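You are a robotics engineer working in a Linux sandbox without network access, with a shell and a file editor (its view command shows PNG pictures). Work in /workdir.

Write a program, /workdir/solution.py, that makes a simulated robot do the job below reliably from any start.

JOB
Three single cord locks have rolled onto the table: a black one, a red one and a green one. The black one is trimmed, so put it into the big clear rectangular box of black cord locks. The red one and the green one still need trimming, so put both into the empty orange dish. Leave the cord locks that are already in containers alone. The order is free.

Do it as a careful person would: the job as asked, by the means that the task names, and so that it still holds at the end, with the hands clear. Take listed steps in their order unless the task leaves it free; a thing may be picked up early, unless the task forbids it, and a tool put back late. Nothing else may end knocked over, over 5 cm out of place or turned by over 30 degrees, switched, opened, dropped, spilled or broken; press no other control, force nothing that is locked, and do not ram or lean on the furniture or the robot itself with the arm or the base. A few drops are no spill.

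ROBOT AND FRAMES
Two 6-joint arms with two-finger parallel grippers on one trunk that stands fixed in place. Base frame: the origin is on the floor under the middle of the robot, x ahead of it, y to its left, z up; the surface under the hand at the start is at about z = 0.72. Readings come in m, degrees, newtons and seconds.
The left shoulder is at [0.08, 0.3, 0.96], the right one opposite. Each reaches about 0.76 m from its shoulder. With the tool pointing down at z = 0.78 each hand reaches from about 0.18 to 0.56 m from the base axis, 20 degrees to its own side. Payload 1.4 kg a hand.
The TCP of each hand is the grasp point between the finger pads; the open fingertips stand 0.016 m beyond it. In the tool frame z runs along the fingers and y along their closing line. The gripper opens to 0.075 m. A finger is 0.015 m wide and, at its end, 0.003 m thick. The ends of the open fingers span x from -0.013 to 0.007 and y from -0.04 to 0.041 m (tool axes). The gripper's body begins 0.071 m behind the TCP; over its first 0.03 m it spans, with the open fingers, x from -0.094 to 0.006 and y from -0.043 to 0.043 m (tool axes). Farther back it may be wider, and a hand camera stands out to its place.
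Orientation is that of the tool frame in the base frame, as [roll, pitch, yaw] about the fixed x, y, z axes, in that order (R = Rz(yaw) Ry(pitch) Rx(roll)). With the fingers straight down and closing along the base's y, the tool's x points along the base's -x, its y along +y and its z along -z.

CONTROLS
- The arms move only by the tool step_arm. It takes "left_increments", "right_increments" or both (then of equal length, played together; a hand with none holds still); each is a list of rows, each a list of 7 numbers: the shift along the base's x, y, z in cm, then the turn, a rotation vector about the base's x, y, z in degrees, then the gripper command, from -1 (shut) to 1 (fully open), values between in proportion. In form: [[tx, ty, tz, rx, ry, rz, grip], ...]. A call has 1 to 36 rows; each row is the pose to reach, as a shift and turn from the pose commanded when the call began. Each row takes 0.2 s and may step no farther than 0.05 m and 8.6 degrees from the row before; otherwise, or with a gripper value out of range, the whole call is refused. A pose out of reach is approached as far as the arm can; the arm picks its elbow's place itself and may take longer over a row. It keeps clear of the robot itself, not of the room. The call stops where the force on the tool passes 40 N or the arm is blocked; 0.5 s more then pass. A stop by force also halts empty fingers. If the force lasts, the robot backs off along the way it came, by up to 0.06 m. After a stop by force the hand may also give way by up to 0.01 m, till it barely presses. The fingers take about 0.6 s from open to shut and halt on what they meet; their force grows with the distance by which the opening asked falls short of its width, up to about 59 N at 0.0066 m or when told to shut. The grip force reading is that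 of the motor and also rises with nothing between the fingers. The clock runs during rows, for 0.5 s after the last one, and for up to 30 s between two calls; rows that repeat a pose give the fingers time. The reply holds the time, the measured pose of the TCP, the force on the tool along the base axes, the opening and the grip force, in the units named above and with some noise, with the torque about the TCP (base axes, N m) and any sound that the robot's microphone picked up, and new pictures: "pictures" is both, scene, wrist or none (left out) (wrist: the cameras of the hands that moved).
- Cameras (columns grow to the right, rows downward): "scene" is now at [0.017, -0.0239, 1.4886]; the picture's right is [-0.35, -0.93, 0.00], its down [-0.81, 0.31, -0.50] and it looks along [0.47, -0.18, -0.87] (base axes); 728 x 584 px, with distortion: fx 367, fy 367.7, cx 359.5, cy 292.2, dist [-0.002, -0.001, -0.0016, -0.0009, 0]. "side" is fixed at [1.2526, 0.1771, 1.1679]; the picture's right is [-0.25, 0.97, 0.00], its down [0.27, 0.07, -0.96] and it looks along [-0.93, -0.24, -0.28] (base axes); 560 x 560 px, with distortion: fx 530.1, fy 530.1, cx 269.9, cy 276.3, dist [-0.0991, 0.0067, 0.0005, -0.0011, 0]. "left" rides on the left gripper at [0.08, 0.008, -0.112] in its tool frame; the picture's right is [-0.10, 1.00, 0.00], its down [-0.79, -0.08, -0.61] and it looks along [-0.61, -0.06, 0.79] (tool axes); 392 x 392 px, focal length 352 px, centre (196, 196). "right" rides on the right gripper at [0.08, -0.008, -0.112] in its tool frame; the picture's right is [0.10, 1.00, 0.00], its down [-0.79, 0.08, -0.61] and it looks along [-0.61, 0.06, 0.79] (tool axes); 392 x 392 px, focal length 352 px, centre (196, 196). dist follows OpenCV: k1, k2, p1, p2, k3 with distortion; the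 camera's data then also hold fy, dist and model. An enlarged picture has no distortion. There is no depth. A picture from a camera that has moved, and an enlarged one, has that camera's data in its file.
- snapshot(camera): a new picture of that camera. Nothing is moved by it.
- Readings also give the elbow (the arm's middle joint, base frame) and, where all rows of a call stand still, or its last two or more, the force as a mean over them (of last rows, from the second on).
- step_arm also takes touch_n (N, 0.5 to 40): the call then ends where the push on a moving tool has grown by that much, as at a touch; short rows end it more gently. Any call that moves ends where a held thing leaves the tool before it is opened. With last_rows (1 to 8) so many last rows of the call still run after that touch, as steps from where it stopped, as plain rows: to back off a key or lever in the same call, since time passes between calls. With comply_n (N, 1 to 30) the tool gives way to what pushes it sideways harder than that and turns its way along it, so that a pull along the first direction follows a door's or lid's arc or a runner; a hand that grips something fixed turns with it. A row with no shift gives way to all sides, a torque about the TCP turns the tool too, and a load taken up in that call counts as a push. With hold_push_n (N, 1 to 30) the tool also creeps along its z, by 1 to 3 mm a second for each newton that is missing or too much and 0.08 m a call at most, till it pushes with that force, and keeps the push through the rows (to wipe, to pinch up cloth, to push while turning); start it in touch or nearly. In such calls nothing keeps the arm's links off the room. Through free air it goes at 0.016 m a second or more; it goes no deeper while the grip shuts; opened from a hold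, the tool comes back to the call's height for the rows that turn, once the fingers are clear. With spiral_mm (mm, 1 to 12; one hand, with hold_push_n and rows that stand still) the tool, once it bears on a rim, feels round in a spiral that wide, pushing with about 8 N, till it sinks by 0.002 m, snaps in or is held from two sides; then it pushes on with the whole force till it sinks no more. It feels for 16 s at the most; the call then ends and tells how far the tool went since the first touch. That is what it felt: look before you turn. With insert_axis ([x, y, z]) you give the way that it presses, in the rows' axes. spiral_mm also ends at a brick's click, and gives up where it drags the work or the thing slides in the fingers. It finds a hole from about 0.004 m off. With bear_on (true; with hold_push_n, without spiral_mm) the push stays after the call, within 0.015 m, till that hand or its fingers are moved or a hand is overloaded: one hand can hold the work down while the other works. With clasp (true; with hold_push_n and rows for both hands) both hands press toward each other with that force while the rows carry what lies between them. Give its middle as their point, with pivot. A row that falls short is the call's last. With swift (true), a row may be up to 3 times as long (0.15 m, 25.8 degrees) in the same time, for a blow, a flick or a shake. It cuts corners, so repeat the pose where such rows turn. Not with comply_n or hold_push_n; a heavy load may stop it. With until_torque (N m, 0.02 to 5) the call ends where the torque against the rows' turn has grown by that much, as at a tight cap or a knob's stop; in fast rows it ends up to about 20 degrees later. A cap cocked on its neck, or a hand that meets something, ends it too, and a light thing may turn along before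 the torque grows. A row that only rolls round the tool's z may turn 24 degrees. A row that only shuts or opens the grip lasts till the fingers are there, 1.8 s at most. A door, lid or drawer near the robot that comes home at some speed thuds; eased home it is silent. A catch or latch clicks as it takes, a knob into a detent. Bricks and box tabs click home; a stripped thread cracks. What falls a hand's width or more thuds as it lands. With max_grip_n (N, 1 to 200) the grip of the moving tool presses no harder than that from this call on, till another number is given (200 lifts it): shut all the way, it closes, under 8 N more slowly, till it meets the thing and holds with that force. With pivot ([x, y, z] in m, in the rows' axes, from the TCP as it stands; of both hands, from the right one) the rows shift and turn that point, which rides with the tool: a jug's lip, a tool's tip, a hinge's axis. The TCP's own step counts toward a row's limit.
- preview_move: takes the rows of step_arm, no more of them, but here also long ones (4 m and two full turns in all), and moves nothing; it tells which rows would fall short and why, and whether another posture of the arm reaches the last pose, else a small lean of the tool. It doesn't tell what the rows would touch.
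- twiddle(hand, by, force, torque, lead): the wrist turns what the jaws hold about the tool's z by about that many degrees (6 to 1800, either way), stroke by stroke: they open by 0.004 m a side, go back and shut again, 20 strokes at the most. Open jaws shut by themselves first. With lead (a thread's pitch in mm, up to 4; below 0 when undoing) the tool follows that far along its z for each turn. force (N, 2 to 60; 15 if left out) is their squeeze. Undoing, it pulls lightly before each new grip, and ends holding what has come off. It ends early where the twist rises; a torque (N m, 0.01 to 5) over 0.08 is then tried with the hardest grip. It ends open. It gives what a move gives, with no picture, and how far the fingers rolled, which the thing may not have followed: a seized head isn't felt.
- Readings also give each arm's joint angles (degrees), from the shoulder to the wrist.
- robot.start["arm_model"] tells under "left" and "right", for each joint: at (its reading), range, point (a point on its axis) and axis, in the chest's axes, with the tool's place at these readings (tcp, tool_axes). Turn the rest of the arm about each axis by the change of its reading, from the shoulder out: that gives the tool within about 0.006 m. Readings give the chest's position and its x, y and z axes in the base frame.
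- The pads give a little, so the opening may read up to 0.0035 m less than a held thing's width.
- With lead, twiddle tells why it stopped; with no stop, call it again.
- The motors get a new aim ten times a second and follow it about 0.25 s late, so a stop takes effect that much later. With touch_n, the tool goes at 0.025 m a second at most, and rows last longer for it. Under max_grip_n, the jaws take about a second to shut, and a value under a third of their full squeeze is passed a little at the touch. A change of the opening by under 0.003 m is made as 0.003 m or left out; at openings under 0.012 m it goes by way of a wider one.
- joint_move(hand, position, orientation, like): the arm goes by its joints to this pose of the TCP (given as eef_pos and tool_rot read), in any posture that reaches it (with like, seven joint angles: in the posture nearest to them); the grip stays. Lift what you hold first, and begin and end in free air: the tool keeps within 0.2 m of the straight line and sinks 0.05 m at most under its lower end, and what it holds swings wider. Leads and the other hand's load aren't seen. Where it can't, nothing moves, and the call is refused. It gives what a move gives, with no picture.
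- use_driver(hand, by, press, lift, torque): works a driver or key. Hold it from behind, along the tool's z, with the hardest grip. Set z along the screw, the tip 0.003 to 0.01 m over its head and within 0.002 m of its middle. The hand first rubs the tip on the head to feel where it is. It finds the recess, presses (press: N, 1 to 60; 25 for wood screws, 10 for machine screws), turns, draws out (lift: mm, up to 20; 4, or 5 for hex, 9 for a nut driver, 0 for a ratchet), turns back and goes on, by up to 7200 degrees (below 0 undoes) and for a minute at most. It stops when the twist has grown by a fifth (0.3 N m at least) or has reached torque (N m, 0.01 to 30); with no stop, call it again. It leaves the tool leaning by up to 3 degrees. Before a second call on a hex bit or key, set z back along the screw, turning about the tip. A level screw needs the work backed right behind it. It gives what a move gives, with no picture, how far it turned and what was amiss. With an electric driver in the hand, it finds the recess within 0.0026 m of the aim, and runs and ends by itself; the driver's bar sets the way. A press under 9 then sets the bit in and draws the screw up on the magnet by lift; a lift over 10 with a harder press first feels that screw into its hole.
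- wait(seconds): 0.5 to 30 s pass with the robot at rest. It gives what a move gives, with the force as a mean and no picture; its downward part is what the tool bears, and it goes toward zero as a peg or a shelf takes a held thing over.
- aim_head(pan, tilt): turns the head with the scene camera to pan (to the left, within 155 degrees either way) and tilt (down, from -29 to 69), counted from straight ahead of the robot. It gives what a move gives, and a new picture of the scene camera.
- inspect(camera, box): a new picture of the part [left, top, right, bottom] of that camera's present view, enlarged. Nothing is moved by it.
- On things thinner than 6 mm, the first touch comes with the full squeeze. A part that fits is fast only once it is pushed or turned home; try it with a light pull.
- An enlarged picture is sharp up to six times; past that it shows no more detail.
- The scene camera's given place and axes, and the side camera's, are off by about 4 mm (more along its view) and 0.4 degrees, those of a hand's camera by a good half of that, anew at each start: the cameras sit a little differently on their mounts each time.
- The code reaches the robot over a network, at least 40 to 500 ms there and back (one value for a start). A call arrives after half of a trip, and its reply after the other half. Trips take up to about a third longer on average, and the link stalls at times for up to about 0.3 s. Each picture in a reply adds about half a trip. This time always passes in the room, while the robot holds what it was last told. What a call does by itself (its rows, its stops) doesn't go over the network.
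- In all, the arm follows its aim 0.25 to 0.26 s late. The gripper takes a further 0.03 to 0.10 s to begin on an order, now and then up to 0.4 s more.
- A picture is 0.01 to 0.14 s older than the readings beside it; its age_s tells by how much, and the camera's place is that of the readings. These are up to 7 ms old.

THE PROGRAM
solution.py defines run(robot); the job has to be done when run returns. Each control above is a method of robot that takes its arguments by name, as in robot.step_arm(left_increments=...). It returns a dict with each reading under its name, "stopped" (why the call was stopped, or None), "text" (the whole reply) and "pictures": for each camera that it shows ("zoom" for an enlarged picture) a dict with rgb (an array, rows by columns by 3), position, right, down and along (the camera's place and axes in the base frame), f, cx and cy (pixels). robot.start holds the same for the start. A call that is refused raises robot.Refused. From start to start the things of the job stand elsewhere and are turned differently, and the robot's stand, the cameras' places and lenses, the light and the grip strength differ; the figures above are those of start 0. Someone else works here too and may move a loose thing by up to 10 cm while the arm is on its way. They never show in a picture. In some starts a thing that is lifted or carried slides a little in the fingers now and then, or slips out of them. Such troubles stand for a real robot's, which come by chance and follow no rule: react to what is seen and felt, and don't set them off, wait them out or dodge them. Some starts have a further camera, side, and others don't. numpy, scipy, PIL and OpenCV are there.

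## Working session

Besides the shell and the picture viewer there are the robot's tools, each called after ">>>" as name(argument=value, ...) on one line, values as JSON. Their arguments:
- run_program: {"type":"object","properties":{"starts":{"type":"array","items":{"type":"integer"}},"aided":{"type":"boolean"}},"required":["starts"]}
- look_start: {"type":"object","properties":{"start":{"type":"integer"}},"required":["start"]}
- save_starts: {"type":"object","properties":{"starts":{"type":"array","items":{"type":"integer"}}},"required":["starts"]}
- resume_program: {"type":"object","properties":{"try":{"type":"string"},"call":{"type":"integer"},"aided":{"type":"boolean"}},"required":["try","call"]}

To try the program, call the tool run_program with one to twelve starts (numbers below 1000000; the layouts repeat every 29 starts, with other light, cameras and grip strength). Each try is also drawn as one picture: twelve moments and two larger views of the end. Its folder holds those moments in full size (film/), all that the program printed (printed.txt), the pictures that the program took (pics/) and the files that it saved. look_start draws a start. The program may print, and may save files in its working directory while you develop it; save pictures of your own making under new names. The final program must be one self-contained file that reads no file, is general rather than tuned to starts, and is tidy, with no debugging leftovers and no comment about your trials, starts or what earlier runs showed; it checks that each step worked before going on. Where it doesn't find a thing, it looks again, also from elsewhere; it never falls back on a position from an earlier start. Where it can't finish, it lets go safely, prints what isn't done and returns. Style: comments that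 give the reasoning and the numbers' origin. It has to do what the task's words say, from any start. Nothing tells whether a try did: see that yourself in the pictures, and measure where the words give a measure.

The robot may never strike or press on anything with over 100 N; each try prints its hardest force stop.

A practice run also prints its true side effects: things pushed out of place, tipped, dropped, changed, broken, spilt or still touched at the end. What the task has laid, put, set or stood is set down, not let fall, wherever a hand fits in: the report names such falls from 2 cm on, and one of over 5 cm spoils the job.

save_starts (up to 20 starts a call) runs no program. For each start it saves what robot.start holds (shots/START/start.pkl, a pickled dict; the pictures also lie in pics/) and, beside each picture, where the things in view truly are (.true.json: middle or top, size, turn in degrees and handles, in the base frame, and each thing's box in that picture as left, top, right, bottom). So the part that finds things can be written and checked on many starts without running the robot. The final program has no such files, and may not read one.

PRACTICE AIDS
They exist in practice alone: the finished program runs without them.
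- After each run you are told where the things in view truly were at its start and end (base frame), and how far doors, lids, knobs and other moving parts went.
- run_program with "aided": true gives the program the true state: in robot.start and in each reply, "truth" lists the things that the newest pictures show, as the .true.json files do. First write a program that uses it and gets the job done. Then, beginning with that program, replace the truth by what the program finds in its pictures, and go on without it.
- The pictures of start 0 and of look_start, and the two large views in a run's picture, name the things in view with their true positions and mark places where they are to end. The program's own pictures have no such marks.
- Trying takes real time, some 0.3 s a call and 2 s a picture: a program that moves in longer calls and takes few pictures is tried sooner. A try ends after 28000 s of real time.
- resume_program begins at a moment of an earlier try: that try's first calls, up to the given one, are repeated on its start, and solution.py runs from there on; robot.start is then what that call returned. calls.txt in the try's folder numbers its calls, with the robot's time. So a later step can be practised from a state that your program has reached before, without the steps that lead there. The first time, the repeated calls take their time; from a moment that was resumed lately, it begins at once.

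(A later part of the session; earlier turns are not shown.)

```bash
cd /workdir && cat src/a_head.py src/b_kin.py
```

```text
"""Sort three loose cord locks: black into the clear box, red and green into the dish.

The head camera finds the box, the dish and the locks. A hand's camera then
guides its fingers onto a lock, and the same views calibrate the arm, whose
readings are some degrees off. The box is deep and far, so as a rule only one
arm fits into it: the other one first lays the black lock where that arm can
take it.
"""
from dataclasses import dataclass

import cv2
import numpy as np
from scipy.ndimage import gaussian_filter1d
from scipy.optimize import least_squares
from scipy.spatial import ConvexHull
from scipy.spatial.transform import Rotation

# Sizes in metres, measured in enlarged pictures and by touch.
TABLE = 0.72
FLOOR = TABLE + 0.004  # inside the dish
HEAP = TABLE + 0.031  # the top of the two layers of locks in the box
LOCK_R = 0.0079  # a lock is a ball with a flat above and below ...
LOCK_MID = 0.0064  # ... so that its middle is this high over what it lies on,
CAP_END, CAP_R = 0.0128, 0.0045  # and its sprung plunger ends in a cap
DISH_R, DISH_FLOOR_R, DISH_TOP = 0.1, 0.058, TABLE + 0.037
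BOX_HALF = np.array([0.1565, 0.1425])  # to the outside of the rim
BOX_TOP, BOX_RIM, BOX_TAPER = TABLE + 0.135, 0.013, 0.09
TRUNK_X, TRUNK_TOP = 0.18, 0.9  # of the space that the robot keeps free round itself, from preview_move
TABLE_AREA = np.array([[0.1, -0.5], [1.0, 0.5]])  # searched: all that the arms reach ahead, and a box's width
COLOURS = ("red", "green", "black")


@dataclass(eq=False)
class Lock:
    colour: str
    pos: np.ndarray  # the ball's middle
    plunger: float  # azimuth of the plunger, degrees
    by_head: bool  # found by the head camera, so fit to calibrate an arm


@dataclass
class Box:
    centre: np.ndarray  # x, y
    axes: np.ndarray  # rows: along the long side, along the short side

    def local(self, points):
        return (points[..., :2] - self.centre) @ self.axes.T

    def outside(self, points):
        """Level distance from the rim's outline, negative within it."""
        over = abs(self.local(points)) - BOX_HALF
        return np.linalg.norm(np.maximum(over, 0), axis=-1) + np.minimum(over.max(-1), 0)

    def corners(self, inset=0.0):
        signs = np.array([[1, 1], [1, -1], [-1, -1], [-1, 1]])
        return self.centre + (signs * (BOX_HALF - inset)) @ self.axes

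# ---------------------------------------------------------------- arm geometry

SIDE = {"left": 1, "right": -1}
# From robot.start["arm_model"]: upper arm, forearm, pitch joint to wrist
# centre, wrist centre to TCP along the tool's z and along its x.
UPPER, FORE, WRIST, HAND, HAND_X = 0.264, 0.2522, 0.074, 0.1664, 0.044
# The elbow's bend at full stretch, and its least on the way. Under some 15
# degrees the joints' friction can read as 40 N at the tool, which stops a call.
LEAST_BEND, EASY_BEND = np.radians([10, 27])
TIP, TIP_HALF = 0.016, 0.0053  # the fingertips' z in tool axes, and half their width
# Degrees, as counted in forward(): within the stops by more than the readings'
# errors, and with the turret and the elbow well clear of the robot's trunk.
JOINT_RANGE = np.radians([[-80, -25, -150, -96, -70, -112], [80, 110, 0, 68, 70, 112]])
UP = np.array([0.0, 0.0, 1.0])


def dot(a, b):
    return (a * b).sum(-1)


def turret(side):
    """Where the arm's upright first axis stands, at the shoulder's height."""
    return np.array([0.06, 0.3 * SIDE[side], 0.96])


def in_plane(azimuth, elevation):
    return np.stack([np.cos(elevation) * np.cos(azimuth),
                     np.cos(elevation) * np.sin(azimuth), np.sin(elevation)], -1)


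def forward(side, q):
    """Tool pose for q = (turret, shoulder, elbow, pitch, yaw, roll) in radians.

    Also gives the elbow, the pitch joint and the wrist centre.
    """
    azimuth, yaw, roll = q[..., 0], q[..., 4:5], q[..., 5:6]
    slope = np.cumsum(q[..., 1:4], -1)
    out, link = in_plane(azimuth, 0 * azimuth), in_plane(azimuth, slope[..., 2])
    across = np.cross(UP, out)
    elbow = turret(side) + 0.02 * out + UPPER * in_plane(azimuth, slope[..., 0])
    pitch = elbow + FORE * in_plane(azimuth, slope[..., 1])
    wrist = pitch + WRIST * link
    z = np.cos(yaw) * link + np.sin(yaw) * across
    x = np.cross(across, link)
    x = np.cos(roll) * x + np.sin(roll) * np.cross(z, x)
    rot = np.stack([x, np.cross(z, x), z], -1)
    return wrist + HAND_X * x + HAND * z, rot, (elbow, pitch, wrist)


def inverse(side, pos, rot, bend=LEAST_BEND):
    """Joint angles (elbow up) and by how much the pose lies out of reach.

    That is negative within reach. A pose that is too far is drawn in toward the turret.
    """
    x, z = rot[..., 0], rot[..., 2]
    wrist = pos - HAND_X * x - HAND * z - turret(side)
    azimuth = np.arctan2(wrist[..., 1], wrist[..., 0])
    out = in_plane(azimuth, 0 * azimuth)
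    across = np.cross(UP, out)
    slope = np.arctan2(z[..., 2], dot(z, out))
    slope = np.where(slope > np.pi / 2, slope - 2 * np.pi, slope)
    link = in_plane(azimuth, slope)
    x0 = np.cross(across, link)
    pitch = wrist - WRIST * link - 0.02 * out
    far, high = dot(pitch, out), pitch[..., 2]
    beyond = far - np.sqrt(np.maximum(UPPER ** 2 + FORE ** 2 + 2 * UPPER * FORE * np.cos(bend) - high ** 2, 0))
    far = far - np.maximum(beyond, 0)
    elbow = -np.arccos(np.clip((far ** 2 + high ** 2 - UPPER ** 2 - FORE ** 2) / (2 * UPPER * FORE), -1, 1))
    shoulder = np.arctan2(high, far) - np.arctan2(FORE * np.sin(elbow), UPPER + FORE * np.cos(elbow))
    q = np.stack([azimuth, shoulder, elbow, slope - shoulder - elbow,
                  np.arcsin(np.clip(dot(z, across), -1, 1)),
                  np.arctan2(dot(x, np.cross(z, x0)), dot(x, x0))], -1)
    return q, beyond


def within_stops(q):
    return ((q > JOINT_RANGE[0]) & (q < JOINT_RANGE[1])).all(-1)


def attitude(azimuth, lean, incline):
    """Tool axes with the fingers leaning from straight down toward an azimuth.

    Degrees. The camera trails underneath, and the closing line runs across
    that azimuth, inclined from level by the last angle.
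    """
    angles = np.stack(np.broadcast_arrays(azimuth, incline, 180.0 - np.asarray(lean)), -1)
    return Rotation.from_euler("ZXY", angles.reshape(-1, 3), degrees=True).as_matrix()


def hand_spheres(side, gap):
    """The hand as spheres (x, y, z, radius in tool axes), from its data sheet and pictures."""
    lines = [[(-0.044, 0, -0.09, 0.031), (-0.044, 0, -HAND, 0.038)],  # motors
             [(0, 0, -0.117, 0.006), (0.075, 0.008 * SIDE[side], -0.117, 0.006)]]  # camera stalk
    for sign in (-1, 1):
        finger = [(0.011, 0.035, -0.055), (0.009, 0.02, -0.025), (0.007, 0.005, 0), (0.005, 0.003, TIP),
                  (-0.006, 0.003, TIP), (-0.02, 0.006, 0), (-0.045, 0.015, -0.03), (-0.09, 0.035, -0.055)]
        lines.append([(x, sign * (gap / 2 + y), z, 0) for x, y, z in finger + finger[:1]])
        lines.append([(x, sign * 0.048, -0.07, 0.006) for x in (-0.09, 0.004)])
    lines += [[(x, y, -0.07, 0.006) for y in (-0.048, 0.048)] for x in (-0.09, 0.004)]
    spheres = [np.array([(0.088, 0.008 * SIDE[side], -0.12, 0.016)])]  # camera
    for line in map(np.array, lines):
        for a, b in zip(line, line[1:]):
            # No gap may be wider than the box's rim, or that could slip through.
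            count = int(np.linalg.norm(b[:3] - a[:3]) / (0.012 + a[3])) + 2
            spheres.append(np.linspace(a, b, count))
    return np.unique(np.vstack(spheres).round(5), axis=0)
```

```bash
cd /workdir && cat src/c_see.py
```

```text
# -------------------------------------------------------------------- pictures

AXES = ("right", "down", "along")
CELL = LOCK_R / 8  # of the views in which locks are sought


def at_height(xy, z):
    xy = np.asarray(xy, float)[..., :2]
    return np.concatenate([xy, np.full(xy.shape[:-1] + (1,), z)], -1)


def unit(v):
    return v / np.linalg.norm(v, axis=-1, keepdims=True)


def circle(count):
    angles = np.arange(count) * 2 * np.pi / count
    return np.stack([np.cos(angles), np.sin(angles)], -1)


def grid(low, high, step):
    return np.stack(np.meshgrid(np.arange(low[0], high[0], step),
                                np.arange(low[1], high[1], step), indexing="ij"), -1)


def project(pic, points):
    """Pixels of base-frame points; enlarged pictures have no distortion."""
    d = points - pic["position"]
    depth = np.maximum(d @ pic["along"], 1e-3)
    return np.stack([pic["cx"] + pic["f"] * (d @ pic["right"]) / depth,
                     pic["cy"] + pic["f"] * (d @ pic["down"]) / depth], -1)


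def sample(image, pixels):
    """Values at a 2-D array of pixel places, 0 outside the picture."""
    pixels = (pixels - 0.5).astype(np.float32)
    return cv2.remap(image.astype(np.float32), pixels[..., 0], pixels[..., 1], cv2.INTER_LINEAR)


def enlarge(robot, camera, view, size, points, margin):
    """A new picture of the part of a camera's view that shows the points and a margin round them."""
    pixels = project(view, points)
    border = margin * view["f"] / np.linalg.norm(points - view["position"], axis=-1).min()
    limit = np.array([size[1], size[0]])
    low = np.clip(pixels.min(0) - border, 0, limit - 40)
    high = np.clip(pixels.max(0) + border, low + 40, limit)
    return robot.inspect(camera=camera, box=[int(v) for v in (*low, *high)])["pictures"]["zoom"]


def top_view(pic, z, step):
    """The picture as laid on a level plane over the table, and each cell's x, y."""
    cells = grid(*TABLE_AREA, step)
    return sample(pic["rgb"], project(pic, at_height(cells, z))), cells


def disc_kernel(inner, outer):
    """Mean over a ring, radii in cells."""
    n = int(np.ceil(outer))
    radius = np.hypot(*np.mgrid[-n:n + 1, -n:n + 1])
    ring = ((radius >= inner) & (radius <= outer)).astype(np.float32)
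    return ring / ring.sum()


def paleness(rgb, colour):
    """High on wood, yellow sheet and dish, low on a lock of that colour; a ratio ignores shadows."""
    r, g = (rgb[..., i].astype(np.float32) + 8 for i in (0, 1))
    return {"red": g / r, "green": r / g, "black": r}[colour]


def colour_of(rgb):
    r, g, b = np.asarray(rgb, float) + 4
    if r > 1.9 * g and r > 1.5 * b:
        return "red"
    if g > 1.45 * r and g > 1.12 * b:
        return "green"
    return "black" if b > 0.65 * max(r, g) else None


def find_dish(pic):
    """The middle of the orange disc of the dish's size, or None."""
    step = 0.002
    view, cells = top_view(pic, DISH_TOP, step)
    r, g, b = np.moveaxis(view, -1, 0) + 1
    # Red things in the room have less green, brown wood has less blue.
    orange = ((r > 1.5 * g) & (g > 0.24 * r) & (b > 0.14 * r) & (r > 1.6 * b) & (r > 90)).astype(np.float32)
    inside, rim, around = (cv2.filter2D(orange, -1, disc_kernel(a / step, c / step), borderType=cv2.BORDER_CONSTANT)
                           for a, c in ((0, DISH_R), (DISH_R - 0.01, DISH_R), (DISH_R, DISH_R + 0.01)))
    score = inside + rim - 2 * around
    best = np.unravel_index(score.argmax(), score.shape)
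    return cells[best] if score[best] > 0.9 else None


def rim_contrast(pic, blue, centres, yaw):
    """How well a box's rim fits at each centre: 0 not at all, 1 all round.

    The rim is a band of double plastic, bluer than what lies beside it. On the
    side that faces the camera its skirt hides the edge, so that one is left out.
    """
    axes = np.array([[np.cos(yaw), np.sin(yaw)], [-np.sin(yaw), np.cos(yaw)]])
    along = np.linspace(-0.85, 0.85, 14)[:, None]
    view = unit(np.mean(centres, 0) - pic["position"][:2])
    total = weight = 0
    for i, sign in ((0, 1), (0, -1), (1, 1), (1, -1)):
        normal = sign * axes[i]
        edge = centres[:, None] + BOX_HALF[i] * normal + along * BOX_HALF[1 - i] * axes[1 - i]
        for inset, away in ((0.0, normal), (BOX_RIM, -normal)):
            if away @ view > -0.3:
                on, off = (sample(blue, project(pic, at_height(edge - inset * normal + d * away, BOX_TOP)))
                           for d in (-0.003, 0.003))
                total = total + np.tanh((on - off) / 0.08).mean(-1)
                weight += 1
    return total / weight, axes


def find_box(pic, known=None):
    """The box from its rim, searched around each large heap of black, or None.

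    A known box is kept while a good part of its rim still fits: an arm may hide the rest.
    """
    step = 0.004
    view, cells = top_view(pic, HEAP, step)
    black = ((view[..., 0] < 60) & (view[..., 2] > 1.15 * view[..., 0] + 2)).astype(np.float32)
    heap = cv2.filter2D(black, -1, disc_kernel(0, 0.11 / step), borderType=cv2.BORDER_CONSTANT)
    blue = np.log(cv2.GaussianBlur(pic["rgb"][..., 2].astype(np.float32), (0, 0), 1.0) + 20)
    best_score, best_box = 0.4, None
    if known:
        score = rim_contrast(pic, blue, known.centre[None], np.arctan2(*known.axes[0, ::-1]))[0][0]
        log("   known box", score * 100)  # DEV
        if score > 0.35:
            return known
    while heap.max() > 0.25:
        centre = cells[np.unravel_index(heap.argmax(), heap.shape)]
        heap[np.linalg.norm(cells - centre, axis=-1) < 0.2] = 0
        yaw = 0.0
        for reach, fine, turn, fine_turn in ((0.09, 0.004, 90, 2.0), (0.005, 0.001, 2, 0.5)):
            offsets = np.arange(-reach, reach + fine / 2, fine)
            centres = centre + np.stack(np.meshgrid(offsets, offsets), -1).reshape(-1, 2)
            yaws = yaw + np.radians(np.arange(-turn, turn + fine_turn / 2, fine_turn))
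            fits = [rim_contrast(pic, blue, centres, a) for a in yaws]
            scores = np.array([fit[0] for fit in fits])
            i, j = np.unravel_index(scores.argmax(), scores.shape)
            yaw, centre = yaws[i], centres[j]
        if scores[i, j] > best_score:
            best_score, best_box = scores[i, j], Box(centre, fits[i][1])
    return best_box


def spots_of(view, colour):
    """Row, column and contrast of each lock-sized spot of a colour in a view of CELL-sized cells."""
    radius = LOCK_R / CELL
    pale = np.log(paleness(view, colour))
    contrast = cv2.filter2D(pale, -1, disc_kernel(1.4 * radius, 2 * radius))
    contrast -= cv2.filter2D(pale, -1, disc_kernel(0, 0.75 * radius))
    peaks = (contrast > 0.25) & (contrast == cv2.dilate(contrast, np.ones((int(2 * radius),) * 2)))
    mean = cv2.filter2D(view, -1, disc_kernel(0, 0.7 * radius))
    return [(i, j, contrast[i, j]) for i, j in zip(*np.nonzero(peaks)) if colour_of(mean[i, j]) == colour]


def loose_spots(pic, colour):
    """The x, y of what may be a single lock of a colour on the table, the most distinct first."""
    view, cells = top_view(pic, TABLE + LOCK_MID, CELL)
    spots = []
    for i, j, contrast in spots_of(view, colour):
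        core, ground = (sample(view, (np.array([j, i]) + 0.5 + share * LOCK_R / CELL * circle(24))[None])[0]
                        for share in (0.5, 1.75))
        # The plunger, a neighbour or the table's edge may darken part of the
        # ground round it. A blue ground is another container, not the table or the dish.
        paler = paleness(ground, colour) > 1.3 * paleness(core, colour).mean()
        bare = np.mean(paler & (ground[:, 2] < 1.3 * ground[:, 0]))
        if bare > 0.55:
            spots.append((bare * contrast, cells[i, j]))
    return [xy for _, xy in sorted(spots, key=lambda spot: -spot[0])]


def facing_plane(pic, point):
    """Two unit vectors across the line of sight to a point, and its range."""
    sight = unit(point - pic["position"])
    right = unit(np.cross(pic["down"], sight))
    return np.array([right, np.cross(sight, right)]), np.linalg.norm(point - pic["position"])


def rough_circle(pic, guess, plane, spokes):
    """Middle and radius, in lock radii, of the circle with an edge all round, or None."""
    cells = 32  # to a radius
    patch = sample(pic["rgb"], project(pic, guess + grid((-2, -2), (2, 2), 1 / cells) @ plane * LOCK_R))
    brightness = cv2.GaussianBlur(patch.mean(-1), (0, 0), 5)[..., None] + 15
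    best = np.array([0.0, 0.0, 1.0])
    for step, blur, count in ((0.05, 1.5, (23, 23, 5)), (0.015, 0.8, (11, 11, 9))):
        circles = best + step * (np.indices(count).reshape(3, -1).T - np.array(count) // 2)
        points = (circles[:, None, :2] + circles[:, None, 2:] * spokes + 2) * cells
        slopes = [sample(slope, points[..., ::-1] + 0.5) for slope in
                  np.gradient(cv2.GaussianBlur(patch, (0, 0), blur) / brightness, axis=(0, 1))]
        across, along = (np.linalg.norm(slopes[0] * way[:, :1] + slopes[1] * way[:, 1:], axis=-1)
                         for way in (spokes, spokes[:, ::-1] * [1, -1]))
        edges = np.maximum(across - along, 0)
        i = np.log1p(edges / 0.05).mean(1).argmax()
        best = circles[i]
    # Locks reach 0.07 to 0.3 here, other dark things 0.03 at the most.
    return best if np.median(edges[i]) > 0.045 else None


def fit_ball(pic, guess):
    """A lock's middle from its outline, whose size gives the range, or None.

    The glossy rim mirrors the ground, so the strongest edge lies some per cent
    inside the outline. That is the sharpest one, seen when averaged along arcs.
    """
    plane, distance = facing_plane(pic, guess)
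    spokes = circle(72)
    ball = abs(spokes @ plane[:, 2]) < LOCK_MID / LOCK_R  # the other spokes end at a flat
    best = rough_circle(pic, guess, plane, spokes[ball])
    if best is None:
        return None
    step = max(0.25 * distance / pic["f"] / LOCK_R, 0.005)  # a quarter of a pixel
    changes = np.indices((21, 21, 31)).reshape(3, -1).T - [10, 10, 12]
    outward = np.round(changes[:, 2:] + changes[:, :2] @ spokes[ball].T).astype(int)
    for _ in range(2):
        points = best[:2] + circle(360)[:, None] * (best[2] + step * np.arange(-50, 51))[:, None]
        rings = sample(pic["rgb"], project(pic, guess + points @ plane * LOCK_R)) ** 2  # light, undoing the gamma
        arcs = gaussian_filter1d(rings, 3, axis=0, mode="wrap")[::5][ball]
        fine, broad = (gaussian_filter1d(arcs, width, axis=1, order=1) for width in (2, 5))
        sharp = np.linalg.norm(fine - broad, axis=-1)
        votes = np.log1p(sharp / (np.median(sharp, 1, keepdims=True) + 1e-9))
        best = best + step * changes[votes[np.arange(len(arcs)), 50 + outward].mean(1).argmax()]
    sight = unit(guess + LOCK_R * best[:2] @ plane - pic["position"])
    return pic["position"] + sight * np.hypot(distance / best[2], LOCK_R)


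def find_lock(pic, guess, reach, colour):
    """The middle of the lock of that colour nearest to the line of sight to a point, or None."""
    half = reach + 2 * LOCK_R
    cells = guess + grid((-half, -half), (half, half), CELL) @ facing_plane(pic, guess)[0]
    spots = [cells[i, j] for i, j, _ in spots_of(sample(pic["rgb"], project(pic, cells)), colour)
             if np.linalg.norm(cells[i, j] - guess) < reach]
    for spot in sorted(spots, key=lambda spot: np.linalg.norm(spot - guess)):
        middle = fit_ball(pic, spot)
        if middle is not None:
            return fit_ball(pic, middle)
    return None


def plunger_azimuth(pic, middle, colour):
    """The level direction in which the plunger best explains the dark beside the ball."""
    plane, _ = facing_plane(pic, middle)
    scale = 20 / LOCK_R  # cells per metre
    offsets = np.stack(np.meshgrid(np.arange(-40, 41), np.arange(-40, 41)), -1) / scale
    pale = np.log(paleness(sample(pic["rgb"], project(pic, middle + offsets @ plane)), colour))
    radius = np.linalg.norm(offsets, axis=-1) / LOCK_R
    beside = (radius > 1.05) & (radius < 2)
    dark = np.clip(0.5 * (np.median(pale[radius < 0.9]) + np.median(pale[beside])) - pale, -0.3, 0.3)
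    scores, azimuths = [], np.arange(0, 360, 4)
    for azimuth in np.radians(azimuths):
        axis = in_plane(azimuth, 0.0)
        ring = CAP_R * circle(12) @ np.array([np.cross(UP, axis), UP])
        outline = np.vstack([ring + CAP_END * axis, 0.8 * ring + 0.007 * axis]) @ plane.T
        mask = np.zeros(pale.shape, np.uint8)
        cv2.fillConvexPoly(mask, cv2.convexHull(np.round(outline * scale + 40).astype(np.int32)), 1)
        scores.append(dark[beside & (mask > 0)].sum())
    return float(azimuths[np.argmax(scores)])


def find_fingertips(pic, gap):
    """How far the hand's camera sits from its given place, or None; all in tool axes.

    Each fingertip's outline is slid over the picture till it lies on the edge
    from dark to bright; the two shifts and their difference give all three axes.
    """
    bright = np.log(cv2.GaussianBlur(pic["rgb"][..., 0].astype(np.float32), (0, 0), 1.0) + 10)
    pixel = pic["f"] / 0.15 / 1000  # pixels to a millimetre at the fingertips
    steps = np.arange(-7, 7.01, 0.125) * pixel
    shifts = np.stack(np.meshgrid(steps, steps), -1).reshape(-1, 2)
    tips, seen = [], []
    for sign in (-1, 1):
        # Outer edge, end and back edge of a finger, as averaged from many pictures.
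        outline = np.array([[7.0, 4.2, 0], [5.0, 2.9, 16], [4.6, 0.1, 16], [-5.6, 0.1, 16], [-11.7, 0.1, 7.5]]) / 1000
        outline[:, 1] = sign * (outline[:, 1] + gap / 2)
        corners = project(pic, outline)
        part = np.linspace(0.1, 0.9, 6)[:, None, None]
        points = (corners[:-1] + part * np.diff(corners, axis=0)).reshape(-1, 2)
        normals = np.tile(unit(np.diff(corners, axis=0))[:, ::-1] * [1, -1], (6, 1))
        normals *= np.sign(dot(normals, points - corners.mean(0)))[:, None] * 0.4 * pixel
        rise = sample(bright, points + shifts[:, None] + normals) - sample(bright, points + shifts[:, None] - normals)
        score = np.tanh(rise / 0.4).mean(1)
        if score.max() < 0.5:
            return None
        tips.append(outline[2])
        seen.append(corners[2] + shifts[score.argmax()])
    fit = least_squares(lambda mm: (project(pic, tips - mm / 1000) - seen).ravel() / pixel, np.zeros(3))
    return fit.x / 1000 if abs(fit.fun).max() < 0.5 and abs(fit.x).max() < 12 else None
```

```bash
cd /workdir && cat src/d_arm.py src/e_plan.py
```

```text
# ------------------------------------------------------------------------ arm

OPEN_GAP = 0.03  # 7 mm to spare on each side of a lock
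GRIP_N = 12  # ample for two grams, and gentle on the plastic
CLOSING_N = 6  # under 8 N the jaws shut slowly, and do not flick the lock away
# How far the joints' true angles may lie from their readings (together 2 to 6
# degrees at the hand), and the TCP from where the head camera would place it.
OFFSET_SPREAD = np.radians([0.8, 1.0, 1.5, 2.8, 2.0, 2.0])
PLACE_SPREAD = np.array([0.008, 0.008, 0.004])
# A joint that reverses stands still for this much of its command, held by
# friction. These are the least amounts: more would make it overshoot.
PLAY = np.radians([0.5, 1.2, 0.2, 0.1, 0.1, 0.1])
ROW_TURNS = np.radians([4, 3.5, 5, 7, 7, 7])  # of each joint in a row; faster, the soft arm swings


class Setback(Exception):
    """A step did not work; the job goes on from a new look at the table."""


class Doubt(Setback):
    """Nothing has failed, but the head has to look at the table before the hand goes on."""


class Arm:
    """One arm, moved and seen in the frame in which the head camera finds things."""

    def __init__(self, robot, side):
        self.robot, self.side = robot, side
        self.grip = 1.0
        self.lead = np.zeros(6)  # of the command over each joint, within its play
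        self.note(robot.start)
        self.home = self.reading
        pic, (pos, rot) = robot.start["pictures"][side], self.reading
        self.size = pic["rgb"].shape
        self.lens = {key: pic[key] for key in ("f", "cx", "cy")}
        self.mount = {key: pic[key] @ rot for key in AXES}
        self.mount["position"] = (pic["position"] - pos) @ rot
        self.mount_errors = []
        self.check_mount(pic); self.mount_errors = []  # DEV
        self.sightings = {}  # for each lock, pairs of a reading and its place in tool axes
        self.calibrate()

    def note(self, reply):
        angles = reply[self.side + "_tool_rot"]
        self.reading = (np.array(reply[self.side + "_eef_pos"]),
                        Rotation.from_euler("xyz", angles, degrees=True).as_matrix())
        self.gap = reply[self.side + "_finger_gap"]
        self.push_up = reply[self.side + "_contact_force"][2]

    def corrected(self, reading, errors):
        """The true pose for a reading, given six joint offsets and a shift."""
        q = inverse(self.side, *reading)[0]
        pos, rot, _ = forward(self.side, np.array([q, q + errors[:6]]))
        return reading[0] + pos[1] - pos[0] + errors[6:], rot[1]

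    def calibrate(self):
        """Fit the errors so that the locks seen from the hand lie where the head saw them."""
        def misfits(errors):
            rows = [errors[:6] / OFFSET_SPREAD, (self.corrected(self.home, errors)[0] - self.home[0]) / PLACE_SPREAD]
            for lock, views in self.sightings.items():
                poses = [self.corrected(reading, errors) for reading, _ in views]
                places = np.array([pos + rot @ (seen + self.mount_error) for (pos, rot), (_, seen) in zip(poses, views)])
                # The hand's views agree with each other better than with the
                # head's, and across the line of sight better than along it.
                sight = unit(poses[-1][1] @ (views[-1][1] - self.mount["position"]))
                spread = places - places.mean(0)
                spread -= 0.7 * np.outer(spread @ sight, sight)
                rows += [spread.ravel() / 0.0006, (places.mean(0) - lock.pos) / 0.002]
            return np.concatenate(rows)

        self.errors = least_squares(misfits, np.zeros(9), x_scale=0.01, loss="soft_l1").x

    @property
    def pose(self):
        return self.corrected(self.reading, self.errors)

    @property
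    def mount_error(self):
        return np.median(self.mount_errors, 0) if self.mount_errors else np.zeros(3)

    @property
    def holds(self):
        """A lock is 13 to 21 mm across, and the pads give a little."""
        return self.grip < -0.9 and 0.009 < self.gap < 0.024

    def joints(self, pos, rot, bend=LEAST_BEND):
        """True joint angles for a true pose; the bend that counts is the one that the robot reads."""
        return inverse(self.side, pos - self.errors[6:], rot, bend - self.errors[2])

    def at_ease(self, pos, rot):
        """The pose, turned to keep the wrist off its stops and drawn in to keep the elbow bent."""
        for _ in range(4):
            q = self.joints(pos, rot, EASY_BEND)[0]
            q[3:] = np.clip(q[3:], *JOINT_RANGE[:, 3:])
            reached, rot, _ = forward(self.side, q)
        return reached + self.errors[6:], rot

    def check_mount(self, pic):
        """Measure the camera's place against the fingertips, if they stand out."""
        error = find_fingertips({**pic, **self.mount}, self.gap)
        log("   mount", self.side, None if error is None else error * 1000)  # DEV
        if error is not None:
            self.mount_errors.append(error)

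    def camera(self, pic=None):
        """A picture of the hand's camera (or its whole view) from its true place."""
        pos, rot = self.pose
        axes = {key: rot @ self.mount[key] for key in AXES}
        return {**(pic or self.lens), **axes, "position": pos + rot @ (self.mount["position"] + self.mount_error)}

    def zoom(self, points, margin):
        """An enlarged picture; its data also tell where the arm has come to rest."""
        pic = enlarge(self.robot, self.side, self.camera(), self.size, points, margin)
        rot = sum(np.outer(pic[key], self.mount[key]) for key in AXES)
        self.reading = (pic["position"] - rot @ self.mount["position"], Rotation.from_matrix(rot).as_matrix())
        return self.camera(pic)

    def step(self, rows, force=GRIP_N):
        """Play rows of shift (cm) and turn (degrees); a stopped call is a setback."""
        rows = [[float(value) for value in row] + [self.grip] for row in rows]
        reply = self.robot.step_arm(**{self.side + "_increments": rows}, max_grip_n=force)
        self.note(reply)
        log("   step", self.side, len(rows), self.reading[0] * 1000, "gap", self.gap, reply[self.side + "_finger_force"], "F", reply[self.side + "_contact_force"], "el", reply[self.side + "_joint angles"][3], reply["stopped"] or "", *["SHORT " + str(v)[:90] for k, v in reply.items() if "out of reach" in k])  # DEV
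        if reply["stopped"]:
            raise Setback(f"the {self.side} arm stopped: {reply['stopped']}")

    def set_gap(self, gap, sink=0.0):
        self.grip = gap / 0.0375 - 1
        self.step([[0, 0, -100 * sink, 0, 0, 0]] * 6, CLOSING_N if gap == 0 else GRIP_N)

    def drive(self, path):
        """Play a row for each set of true joint angles, leading them by their play.

        Rows count from the present reading, which takes out the sag so far.
        """
        path = np.vstack([inverse(self.side, *self.reading)[0], path - self.errors[:6]])
        leads = [self.lead]
        for change in np.diff(path, axis=0):
            leads.append(np.clip(leads[-1] + PLAY * change / np.radians(0.08), -PLAY / 2, PLAY / 2))
        self.lead = leads[-1]
        pos, rot, _ = forward(self.side, path + leads)
        self.step(np.c_[100 * (pos[1:] - pos[0]), Rotation.from_matrix(rot[1:] @ rot[0].T).as_rotvec(degrees=True)])
        log("   step joints", self.side, len(path) - 1, *np.degrees([path[-1] - path[0], leads[-1] - leads[0], inverse(self.side, *self.reading)[0] - path[0], leads[-1]]).round(2).tolist())  # DEV

    def line(self, start, end, bow=0.0, bend=LEAST_BEND):
        """Joint angles along a straight or sideways bowed way between two poses.

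        The tool turns as the joints would, which keeps them off their stops.
        """
        (a, _), (b, _) = start, end
        qa, qb = self.joints(*start)[0], self.joints(*end)[0]
        length = np.linalg.norm(b - a) + 2 * abs(bow)
        count = int(max(length / 0.01, np.degrees(abs(qb - qa)[[0, 3, 4, 5]]).max() / 2)) + 2
        part = np.linspace(0, 1, count)[:, None]
        aside = unit(np.cross(UP, b - a) + 1e-9)
        pos = a + part * (b - a) + bow * np.sin(np.pi * part) * aside
        return self.joints(pos, forward(self.side, qa + part * (qb - qa))[1], bend)[0]

    def follow(self, path, pace):
        """Move through closely spaced joint angles, at most pace a row, easing in and out."""
        path = np.vstack([self.joints(*self.pose)[0], path])
        pos, rot, _ = forward(self.side, path)
        turns = Rotation.from_matrix(rot)
        need = np.max([np.linalg.norm(np.diff(pos, axis=0), axis=-1) / pace,
                       np.degrees((turns[1:] * turns[:-1].inv()).magnitude()) / 6,
                       (abs(np.diff(path, axis=0)) / ROW_TURNS).max(1)], 0)
        rows_so_far = np.r_[0, np.cumsum(need + 1e-9)]
        strides = np.convolve(np.ones(int(rows_so_far[-1]) + 1), np.ones(3))
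        places = rows_so_far[-1] * np.cumsum(strides) / strides.sum()
        q = np.stack([np.interp(places, rows_so_far, angles) for angles in path.T], -1)
        for part in np.array_split(q, len(q) // 36 + 1):
            self.drive(part)
            # A row out of reach ends a call without counting as a stop.
            if np.linalg.norm(self.pose[0] - self.errors[6:] - forward(self.side, part[-1])[0]) > 0.05:
                raise Setback(f"the {self.side} arm did not get where it was sent")

    def go(self, pos, rot, within=0.005):
        """Go straight to a near pose in free air; friction and sag can leave a first move 2 cm off."""
        within += max(self.joints(pos, rot)[1], 0)
        for _ in range(3):
            if np.linalg.norm(self.pose[0] - pos) > within:
                log("   go", self.side, "by", (pos - self.pose[0]) * 1000)  # DEV
                self.follow(self.line(self.pose, (pos, rot)), 0.012)
        if np.linalg.norm(self.pose[0] - pos) > within + 0.012:
            raise Setback(f"the {self.side} arm did not get where it was sent")

    def way(self, in_tool, target):
        pos, rot = self.pose
        return target - pos - rot @ in_tool

    def creep(self, in_tool, target, within, patience=0.016):
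        """Bring a point of the tool to a target in steps that make any touch a soft one.

        Only shoulder and wrist take part: friction makes shoulder and elbow
        start one after the other, which would swing the hand by a centimetre.
        Gives up once so much command has had no effect, and returns that amount:
        pushing on against a thing would only wind up the soft wrist.
        """
        nudges = 0.001 * np.eye(6)[[1, 3, 4]]
        swallowed = 0.0
        for _ in range(8 + int(np.linalg.norm(self.way(in_tool, target)) / 0.003)):
            way = self.way(in_tool, target)
            length = np.linalg.norm(way)
            if 0 < way[2] < 0.004:  # a little too low is not worth reversing the shoulder
                way[2] = 0
            if (abs(way) < within).all() or swallowed > patience or (swallowed > 0.003 and self.push_up > 7):
                break
            now, stride = self.joints(*self.pose)[0], min(np.linalg.norm(way), 0.005)
            pos, rot, _ = forward(self.side, np.vstack([now, now + nudges]))
            places = pos + rot @ in_tool
            change = np.linalg.solve((places[1:] - places[0]).T, stride * unit(way)) @ nudges
            self.drive((now + change * min(1, np.radians(3) / abs(change).max()))[None])
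            gained = length - np.linalg.norm(self.way(in_tool, target))
            swallowed = swallowed + stride if gained < 0.4 * stride else 0.0
        return swallowed

    def lower(self, in_tool, target, within):
        """Creep to just over a target, then straight down; tells whether something was in the way.

        Moving jaws shake the joints on by some millimetres the way they last
        went. So this ends going down, and a push is taken off again.
        """
        way = self.way(in_tool, target)
        if np.linalg.norm(way[:2]) > 1.5 * within or way[2] < -0.008:
            if way[2] > -0.009:
                self.creep(in_tool, target + 0.013 * UP, 0.004)
            self.creep(in_tool, target + 0.005 * UP, np.array([within, within, 0.003]))
        below = at_height(target - self.way(in_tool, target), target[2])
        swallowed = self.creep(in_tool, below, np.array([np.inf, np.inf, 0.0007]), 0.006)
        if swallowed > 0.003:
            self.step([[0, 0, 100 * swallowed, 0, 0, 0]])
        return swallowed > 0.003

# ------------------------------------------------------------------- planning

# The attitudes to choose from: azimuth, lean and incline in degrees. A lean
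# past 52 degrees would bring the hand's camera down on the table.
AZIMUTH, LEAN, INCLINE = (angles.ravel() for angles in np.meshgrid(
    np.arange(-180, 180, 7.5), np.r_[-30:40:5, 40:53:2], np.arange(-42, 43, 7)))
ATTITUDES = attitude(AZIMUTH, LEAN, INCLINE)
RELEASE_GAP = 0.024  # enough to let go; a narrow hand has more room
BACK_OFF = 0.07  # from the grasp to the first look: a lock 5 cm off is still in view


@dataclass
class Plan:
    cost: float  # 1 stands for a slight drawback, 10 for a grave one
    pos: np.ndarray = None  # the TCP's
    rot: np.ndarray = None
    spot: np.ndarray = None  # the lock's middle


def cheapest(plans):
    return min(plans, key=lambda plan: plan.cost, default=Plan(np.inf))


@dataclass
class Room:
    dish: np.ndarray  # x, y
    box: Box
    locks: list
    table: ConvexHull = None  # of all that was seen standing on the table

    def in_dish(self, points):
        return np.linalg.norm(points[..., :2] - self.dish, axis=-1) < DISH_R - 0.01

    def resting(self, xy):
        """The middle of a lock that lies at x, y."""
        return at_height(xy, (FLOOR if self.in_dish(xy) else TABLE) + LOCK_MID)

    def on_table(self, points):
        """The least distance that there can be to the table's edge."""
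        planes = self.table.equations
        return -(points[..., :2] @ planes[:, :2].T + planes[:, 2]).max(-1)

    def distance(self, points, but=None):
        """From points to the box's walls, the dish's wall, the robot's trunk and the locks, but one.

        That to a lock counts double, as nudging one does no harm.
        """
        z = points[..., 2]
        out = self.box.outside(points)
        wall = np.maximum(out, -out - BOX_RIM - BOX_TAPER * np.maximum(BOX_TOP - z, 0))
        box = np.hypot(np.maximum(wall, 0), np.maximum(z - BOX_TOP, 0))
        radius = np.linalg.norm(points[..., :2] - self.dish, axis=-1)
        rim = np.hypot(np.maximum(radius - DISH_R, 0), np.maximum(z - DISH_TOP, 0))
        slope = (z - FLOOR + DISH_FLOOR_R - radius) * 0.7  # its wall rises at 45 degrees
        trunk = np.hypot(np.maximum(points[..., 0] - TRUNK_X, 0), np.maximum(z - TRUNK_TOP, 0))
        nearest = np.min([box, np.maximum(rim, slope * (radius < DISH_R)), trunk], 0)
        for lock in self.locks:
            if lock is not but:
                nearest = np.minimum(nearest, 2 * (np.linalg.norm(points - lock.pos, axis=-1) - CAP_END))
        return nearest

    def clearance(self, arm, q, gap, but=None, every=1):
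        """The least room round the hand and the forearm for each set of joint angles.

        Testing only every so many spheres gives a quick upper bound.
        """
        pos, rot, (elbow, pitch, wrist) = forward(arm.side, q)
        hand = hand_spheres(arm.side, gap)[::-every]
        links = np.stack([(wrist + pitch) / 2, pitch, 0.75 * pitch + 0.25 * elbow, (pitch + elbow) / 2], 1)
        points = np.concatenate([pos[:, None] + hand[:, :3] @ rot.transpose(0, 2, 1), links], 1) + arm.errors[6:]
        radii = np.r_[hand[:, 3], [0.04] * 4]
        room = self.distance(points, but) - radii
        # The fingers are meant to come down to the table or the heap; nothing behind them is.
        behind = np.r_[hand[:, 2] < -0.05, [True] * 4]
        ground = np.where(self.box.outside(points[:, behind]) < 0, HEAP, TABLE)
        return np.minimum(room.min(1), (points[:, behind, 2] - radii[behind] - ground).min(1))


def tightness(clearance):
    """The cost of little room; 3 cm cover all errors, 1 cm the calibrated ones."""
    return np.where(clearance > 0.002, (np.maximum(0.03 - clearance, 0) / 0.01) ** 2, np.inf)


def approach_costs(arm, room, lock, spot, pos, rots):
    """A grasp also needs room where its approach begins, and a free view from the hand's camera."""
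    hover = arm.joints(pos - BACK_OFF * rots[..., 2], rots, EASY_BEND)[0]
    sight = spot + unit(pos + rots @ arm.mount["position"] - spot)[:, None] * np.arange(0.01, 0.1, 0.01)[:, None]
    hidden = np.clip(1 - room.distance(sight, lock).min(1) / LOCK_R, 0, 2)
    return 0.5 * tightness(room.clearance(arm, hover, OPEN_GAP, lock)) + 6 * hidden


def best_pose(arm, room, spots, spot_costs, grips, costs, but=None, grasping=False):
    """The best of all attitudes that bring the grip point to one of the spots.

    grips holds that point in tool axes and costs the cost, for each attitude.
    """
    best, gap = Plan(np.inf), OPEN_GAP if grasping else RELEASE_GAP
    chosen = np.isfinite(costs)
    rots, costs = ATTITUDES[chosen], costs[chosen]
    offsets = (rots @ np.broadcast_to(grips, (len(chosen), 3))[chosen, :, None])[..., 0]
    now = arm.joints(*arm.pose)[0]
    for k in np.argsort(spot_costs):
        if spot_costs[k] + costs.min() >= best.cost:
            break
        pos = spots[k] - offsets
        q, beyond = arm.joints(pos, rots)
        # A pose just out of reach is kept: the arm may prove longer once calibrated.
        total = spot_costs[k] + costs + (np.maximum(beyond + 0.014, 0) / 0.006) ** 2
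        total += 0.3 * abs(q - now)[:, 4:].sum(1) + np.where((beyond < 0.025) & within_stops(q), 0, np.inf)
        hopeful = np.flatnonzero(total < best.cost)
        bound = total[hopeful] + tightness(room.clearance(arm, q[hopeful], gap, but, every=12))
        order = np.argsort(bound)
        for first in range(0, len(order), 100):
            if bound[order[first]] >= best.cost:
                break
            part = hopeful[order[first:first + 100]]
            full = total[part] + tightness(room.clearance(arm, q[part], gap, but))
            if grasping:
                full += approach_costs(arm, room, but, spots[k], pos[part], rots[part])
            i = full.argmin()
            if full[i] < best.cost:
                best = Plan(full[i], pos[part[i]], rots[part[i]], spots[k])
    return best


def grip_points(rots):
    """Where a lock on the table lies between the open pads when their lowest corner all but touches.

    It is then as far from the pad's end as from its lower edge.
    """
    down = -rots[..., 2, :]
    height = LOCK_MID - 0.0015 - abs(down[..., 1]) * (OPEN_GAP / 2 + 0.002)
    inset = height / (abs(down[..., 0]) + np.maximum(down[..., 2], 0.1))
    return np.stack([np.sign(down[..., 0]) * (TIP_HALF - inset), 0 * inset, TIP - inset], -1)


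def azimuth_of(rot):
    return np.degrees(np.arctan2(-rot[0, 1], rot[1, 1]))


def plunger_cost(plunger, azimuth):
    """Pads that close along the plunger meet its cap first and may spin the lock."""
    return 2.5 * np.clip((abs((plunger - azimuth + 90) % 180 - 90) - 20) / 35, 0, 1)


def grasp_costs():
    """Upright and level is best; an incline leaves little of the pads on the ball."""
    return np.where(abs(INCLINE) < 22, (LEAN / 45) ** 2 + (INCLINE / 6) ** 2, np.inf)


def plan_grasp(arm, room, lock, failures):
    """The best grasp; one from a side that has failed before counts as worse."""
    costs = grasp_costs() + plunger_cost(lock.plunger, AZIMUTH)
    for side, colour, azimuth in failures:
        if (side, colour) == (arm.side, lock.colour):
            costs += 2 * (abs((AZIMUTH - azimuth + 180) % 360 - 180) < 20)
    return best_pose(arm, room, [lock.pos], [0.0], grip_points(ATTITUDES), costs, lock, grasping=True)


def tilt_costs(grasp):
    """A lock that is set down tilted rolls back onto its flat, so keep it level if possible."""
    return np.degrees(np.arccos(np.clip(ATTITUDES[:, 2] @ grasp.rot[2], -1, 1))) / 40


def plan_dish(arm, room, lock, grasp, grip):
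    """A place on the dish's flat floor, apart from a lock that is there."""
    spots = at_height(room.dish + 0.022 * circle(8), FLOOR + LOCK_MID)
    return best_pose(arm, room, spots, np.zeros(len(spots)), grip, tilt_costs(grasp), lock)


def plan_box(arm, room, grip):
    """A place on the heap in the box. Letting go above it is the price of room over the near rim."""
    inner = BOX_HALF - 0.05
    xy = room.box.centre + np.stack(np.meshgrid(*np.linspace(-inner, inner, 8).T), -1).reshape(-1, 2) @ room.box.axes
    falls = {0.003: 0.0, 0.012: 1.0, 0.022: 4.5, 0.032: 8.0}
    spots = np.vstack([at_height(xy, HEAP + LOCK_MID + fall) for fall in falls])
    # Attitudes that the wrist cannot take at the box's middle are not worth trying.
    middle = at_height(room.box.centre, HEAP)
    usable = within_stops(arm.joints(middle, ATTITUDES)[0]) & (AZIMUTH % 15 == 0)
    costs = np.where(usable, (LEAN / 60) ** 2, np.inf)
    return best_pose(arm, room, spots, np.repeat(list(falls.values()), len(xy)), grip, costs)


def plan_relay(giver, taker, room, lock, grasp, grip):
    """Where and how one arm lays a lock on the table so that the other can take it well."""
    spots = at_height(grid(*TABLE_AREA, 0.025).reshape(-1, 2), TABLE + LOCK_MID)
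    free = (room.on_table(spots) > 0.02) & (room.distance(spots, lock) > 0.035)
    spots = spots[free & (room.box.outside(spots) > 0) & ~room.in_dish(spots)]
    spot_costs = 5 * np.linalg.norm(spots - lock.pos, axis=-1) + 40 * np.maximum(0.05 - room.on_table(spots), 0)
    take = best_pose(taker, room, spots, spot_costs, grip_points(ATTITUDES), grasp_costs(), lock, grasping=True)
    if take.pos is None:
        return take
    plunger = lock.plunger + AZIMUTH - azimuth_of(grasp.rot)  # it turns with the hand
    costs = 8 * tilt_costs(grasp) + plunger_cost(plunger, azimuth_of(take.rot))
    return best_pose(giver, room, [take.spot], [take.cost], grip, costs, lock)


def travel(arm, room, goal, but=None, carrying=False):
    """Go up, across and down, by the lowest way that has room all along.

    A lock that slips should have a short fall, and onto the table.
    """
    start = arm.pose
    best, best_cost = None, np.inf
    for height in np.arange(min(max(start[0][2], goal[0][2], TABLE + 0.07), TABLE + 0.25), TABLE + 0.26, 0.015):
        up, over = (arm.at_ease(at_height(pos, height), rot) for pos, rot in (start, goal))
        for bow in np.linalg.norm(up[0] - over[0]) * np.array([0, -0.15, 0.15, -0.3, 0.3]):
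            across = arm.line(up, over, bow, EASY_BEND)
            cost = 10 * height + 3 * abs(bow)
            cost += 20 * min(tightness(room.clearance(arm, across, arm.gap, but).min()), 50)
            if carrying:
                cost += 50 * max(-room.on_table(forward(arm.side, across)[0] + arm.errors[6:]).min(), 0)
            if cost < best_cost:
                best, best_cost = (up, across, over), cost
    up, across, over = best
    log("  travel", arm.side, "height", up[0][2] * 1000, "clear", 1000 * room.clearance(arm, across, arm.gap, but).min())  # DEV
    if best_cost > 200:
        raise Setback(f"no clear way for the {arm.side} arm")
    arm.go(*up, within=0.008)
    arm.follow(across, 0.025 if carrying else 0.03)
    arm.go(*over, within=0.012)
    arm.go(*goal, within=0.008)
```

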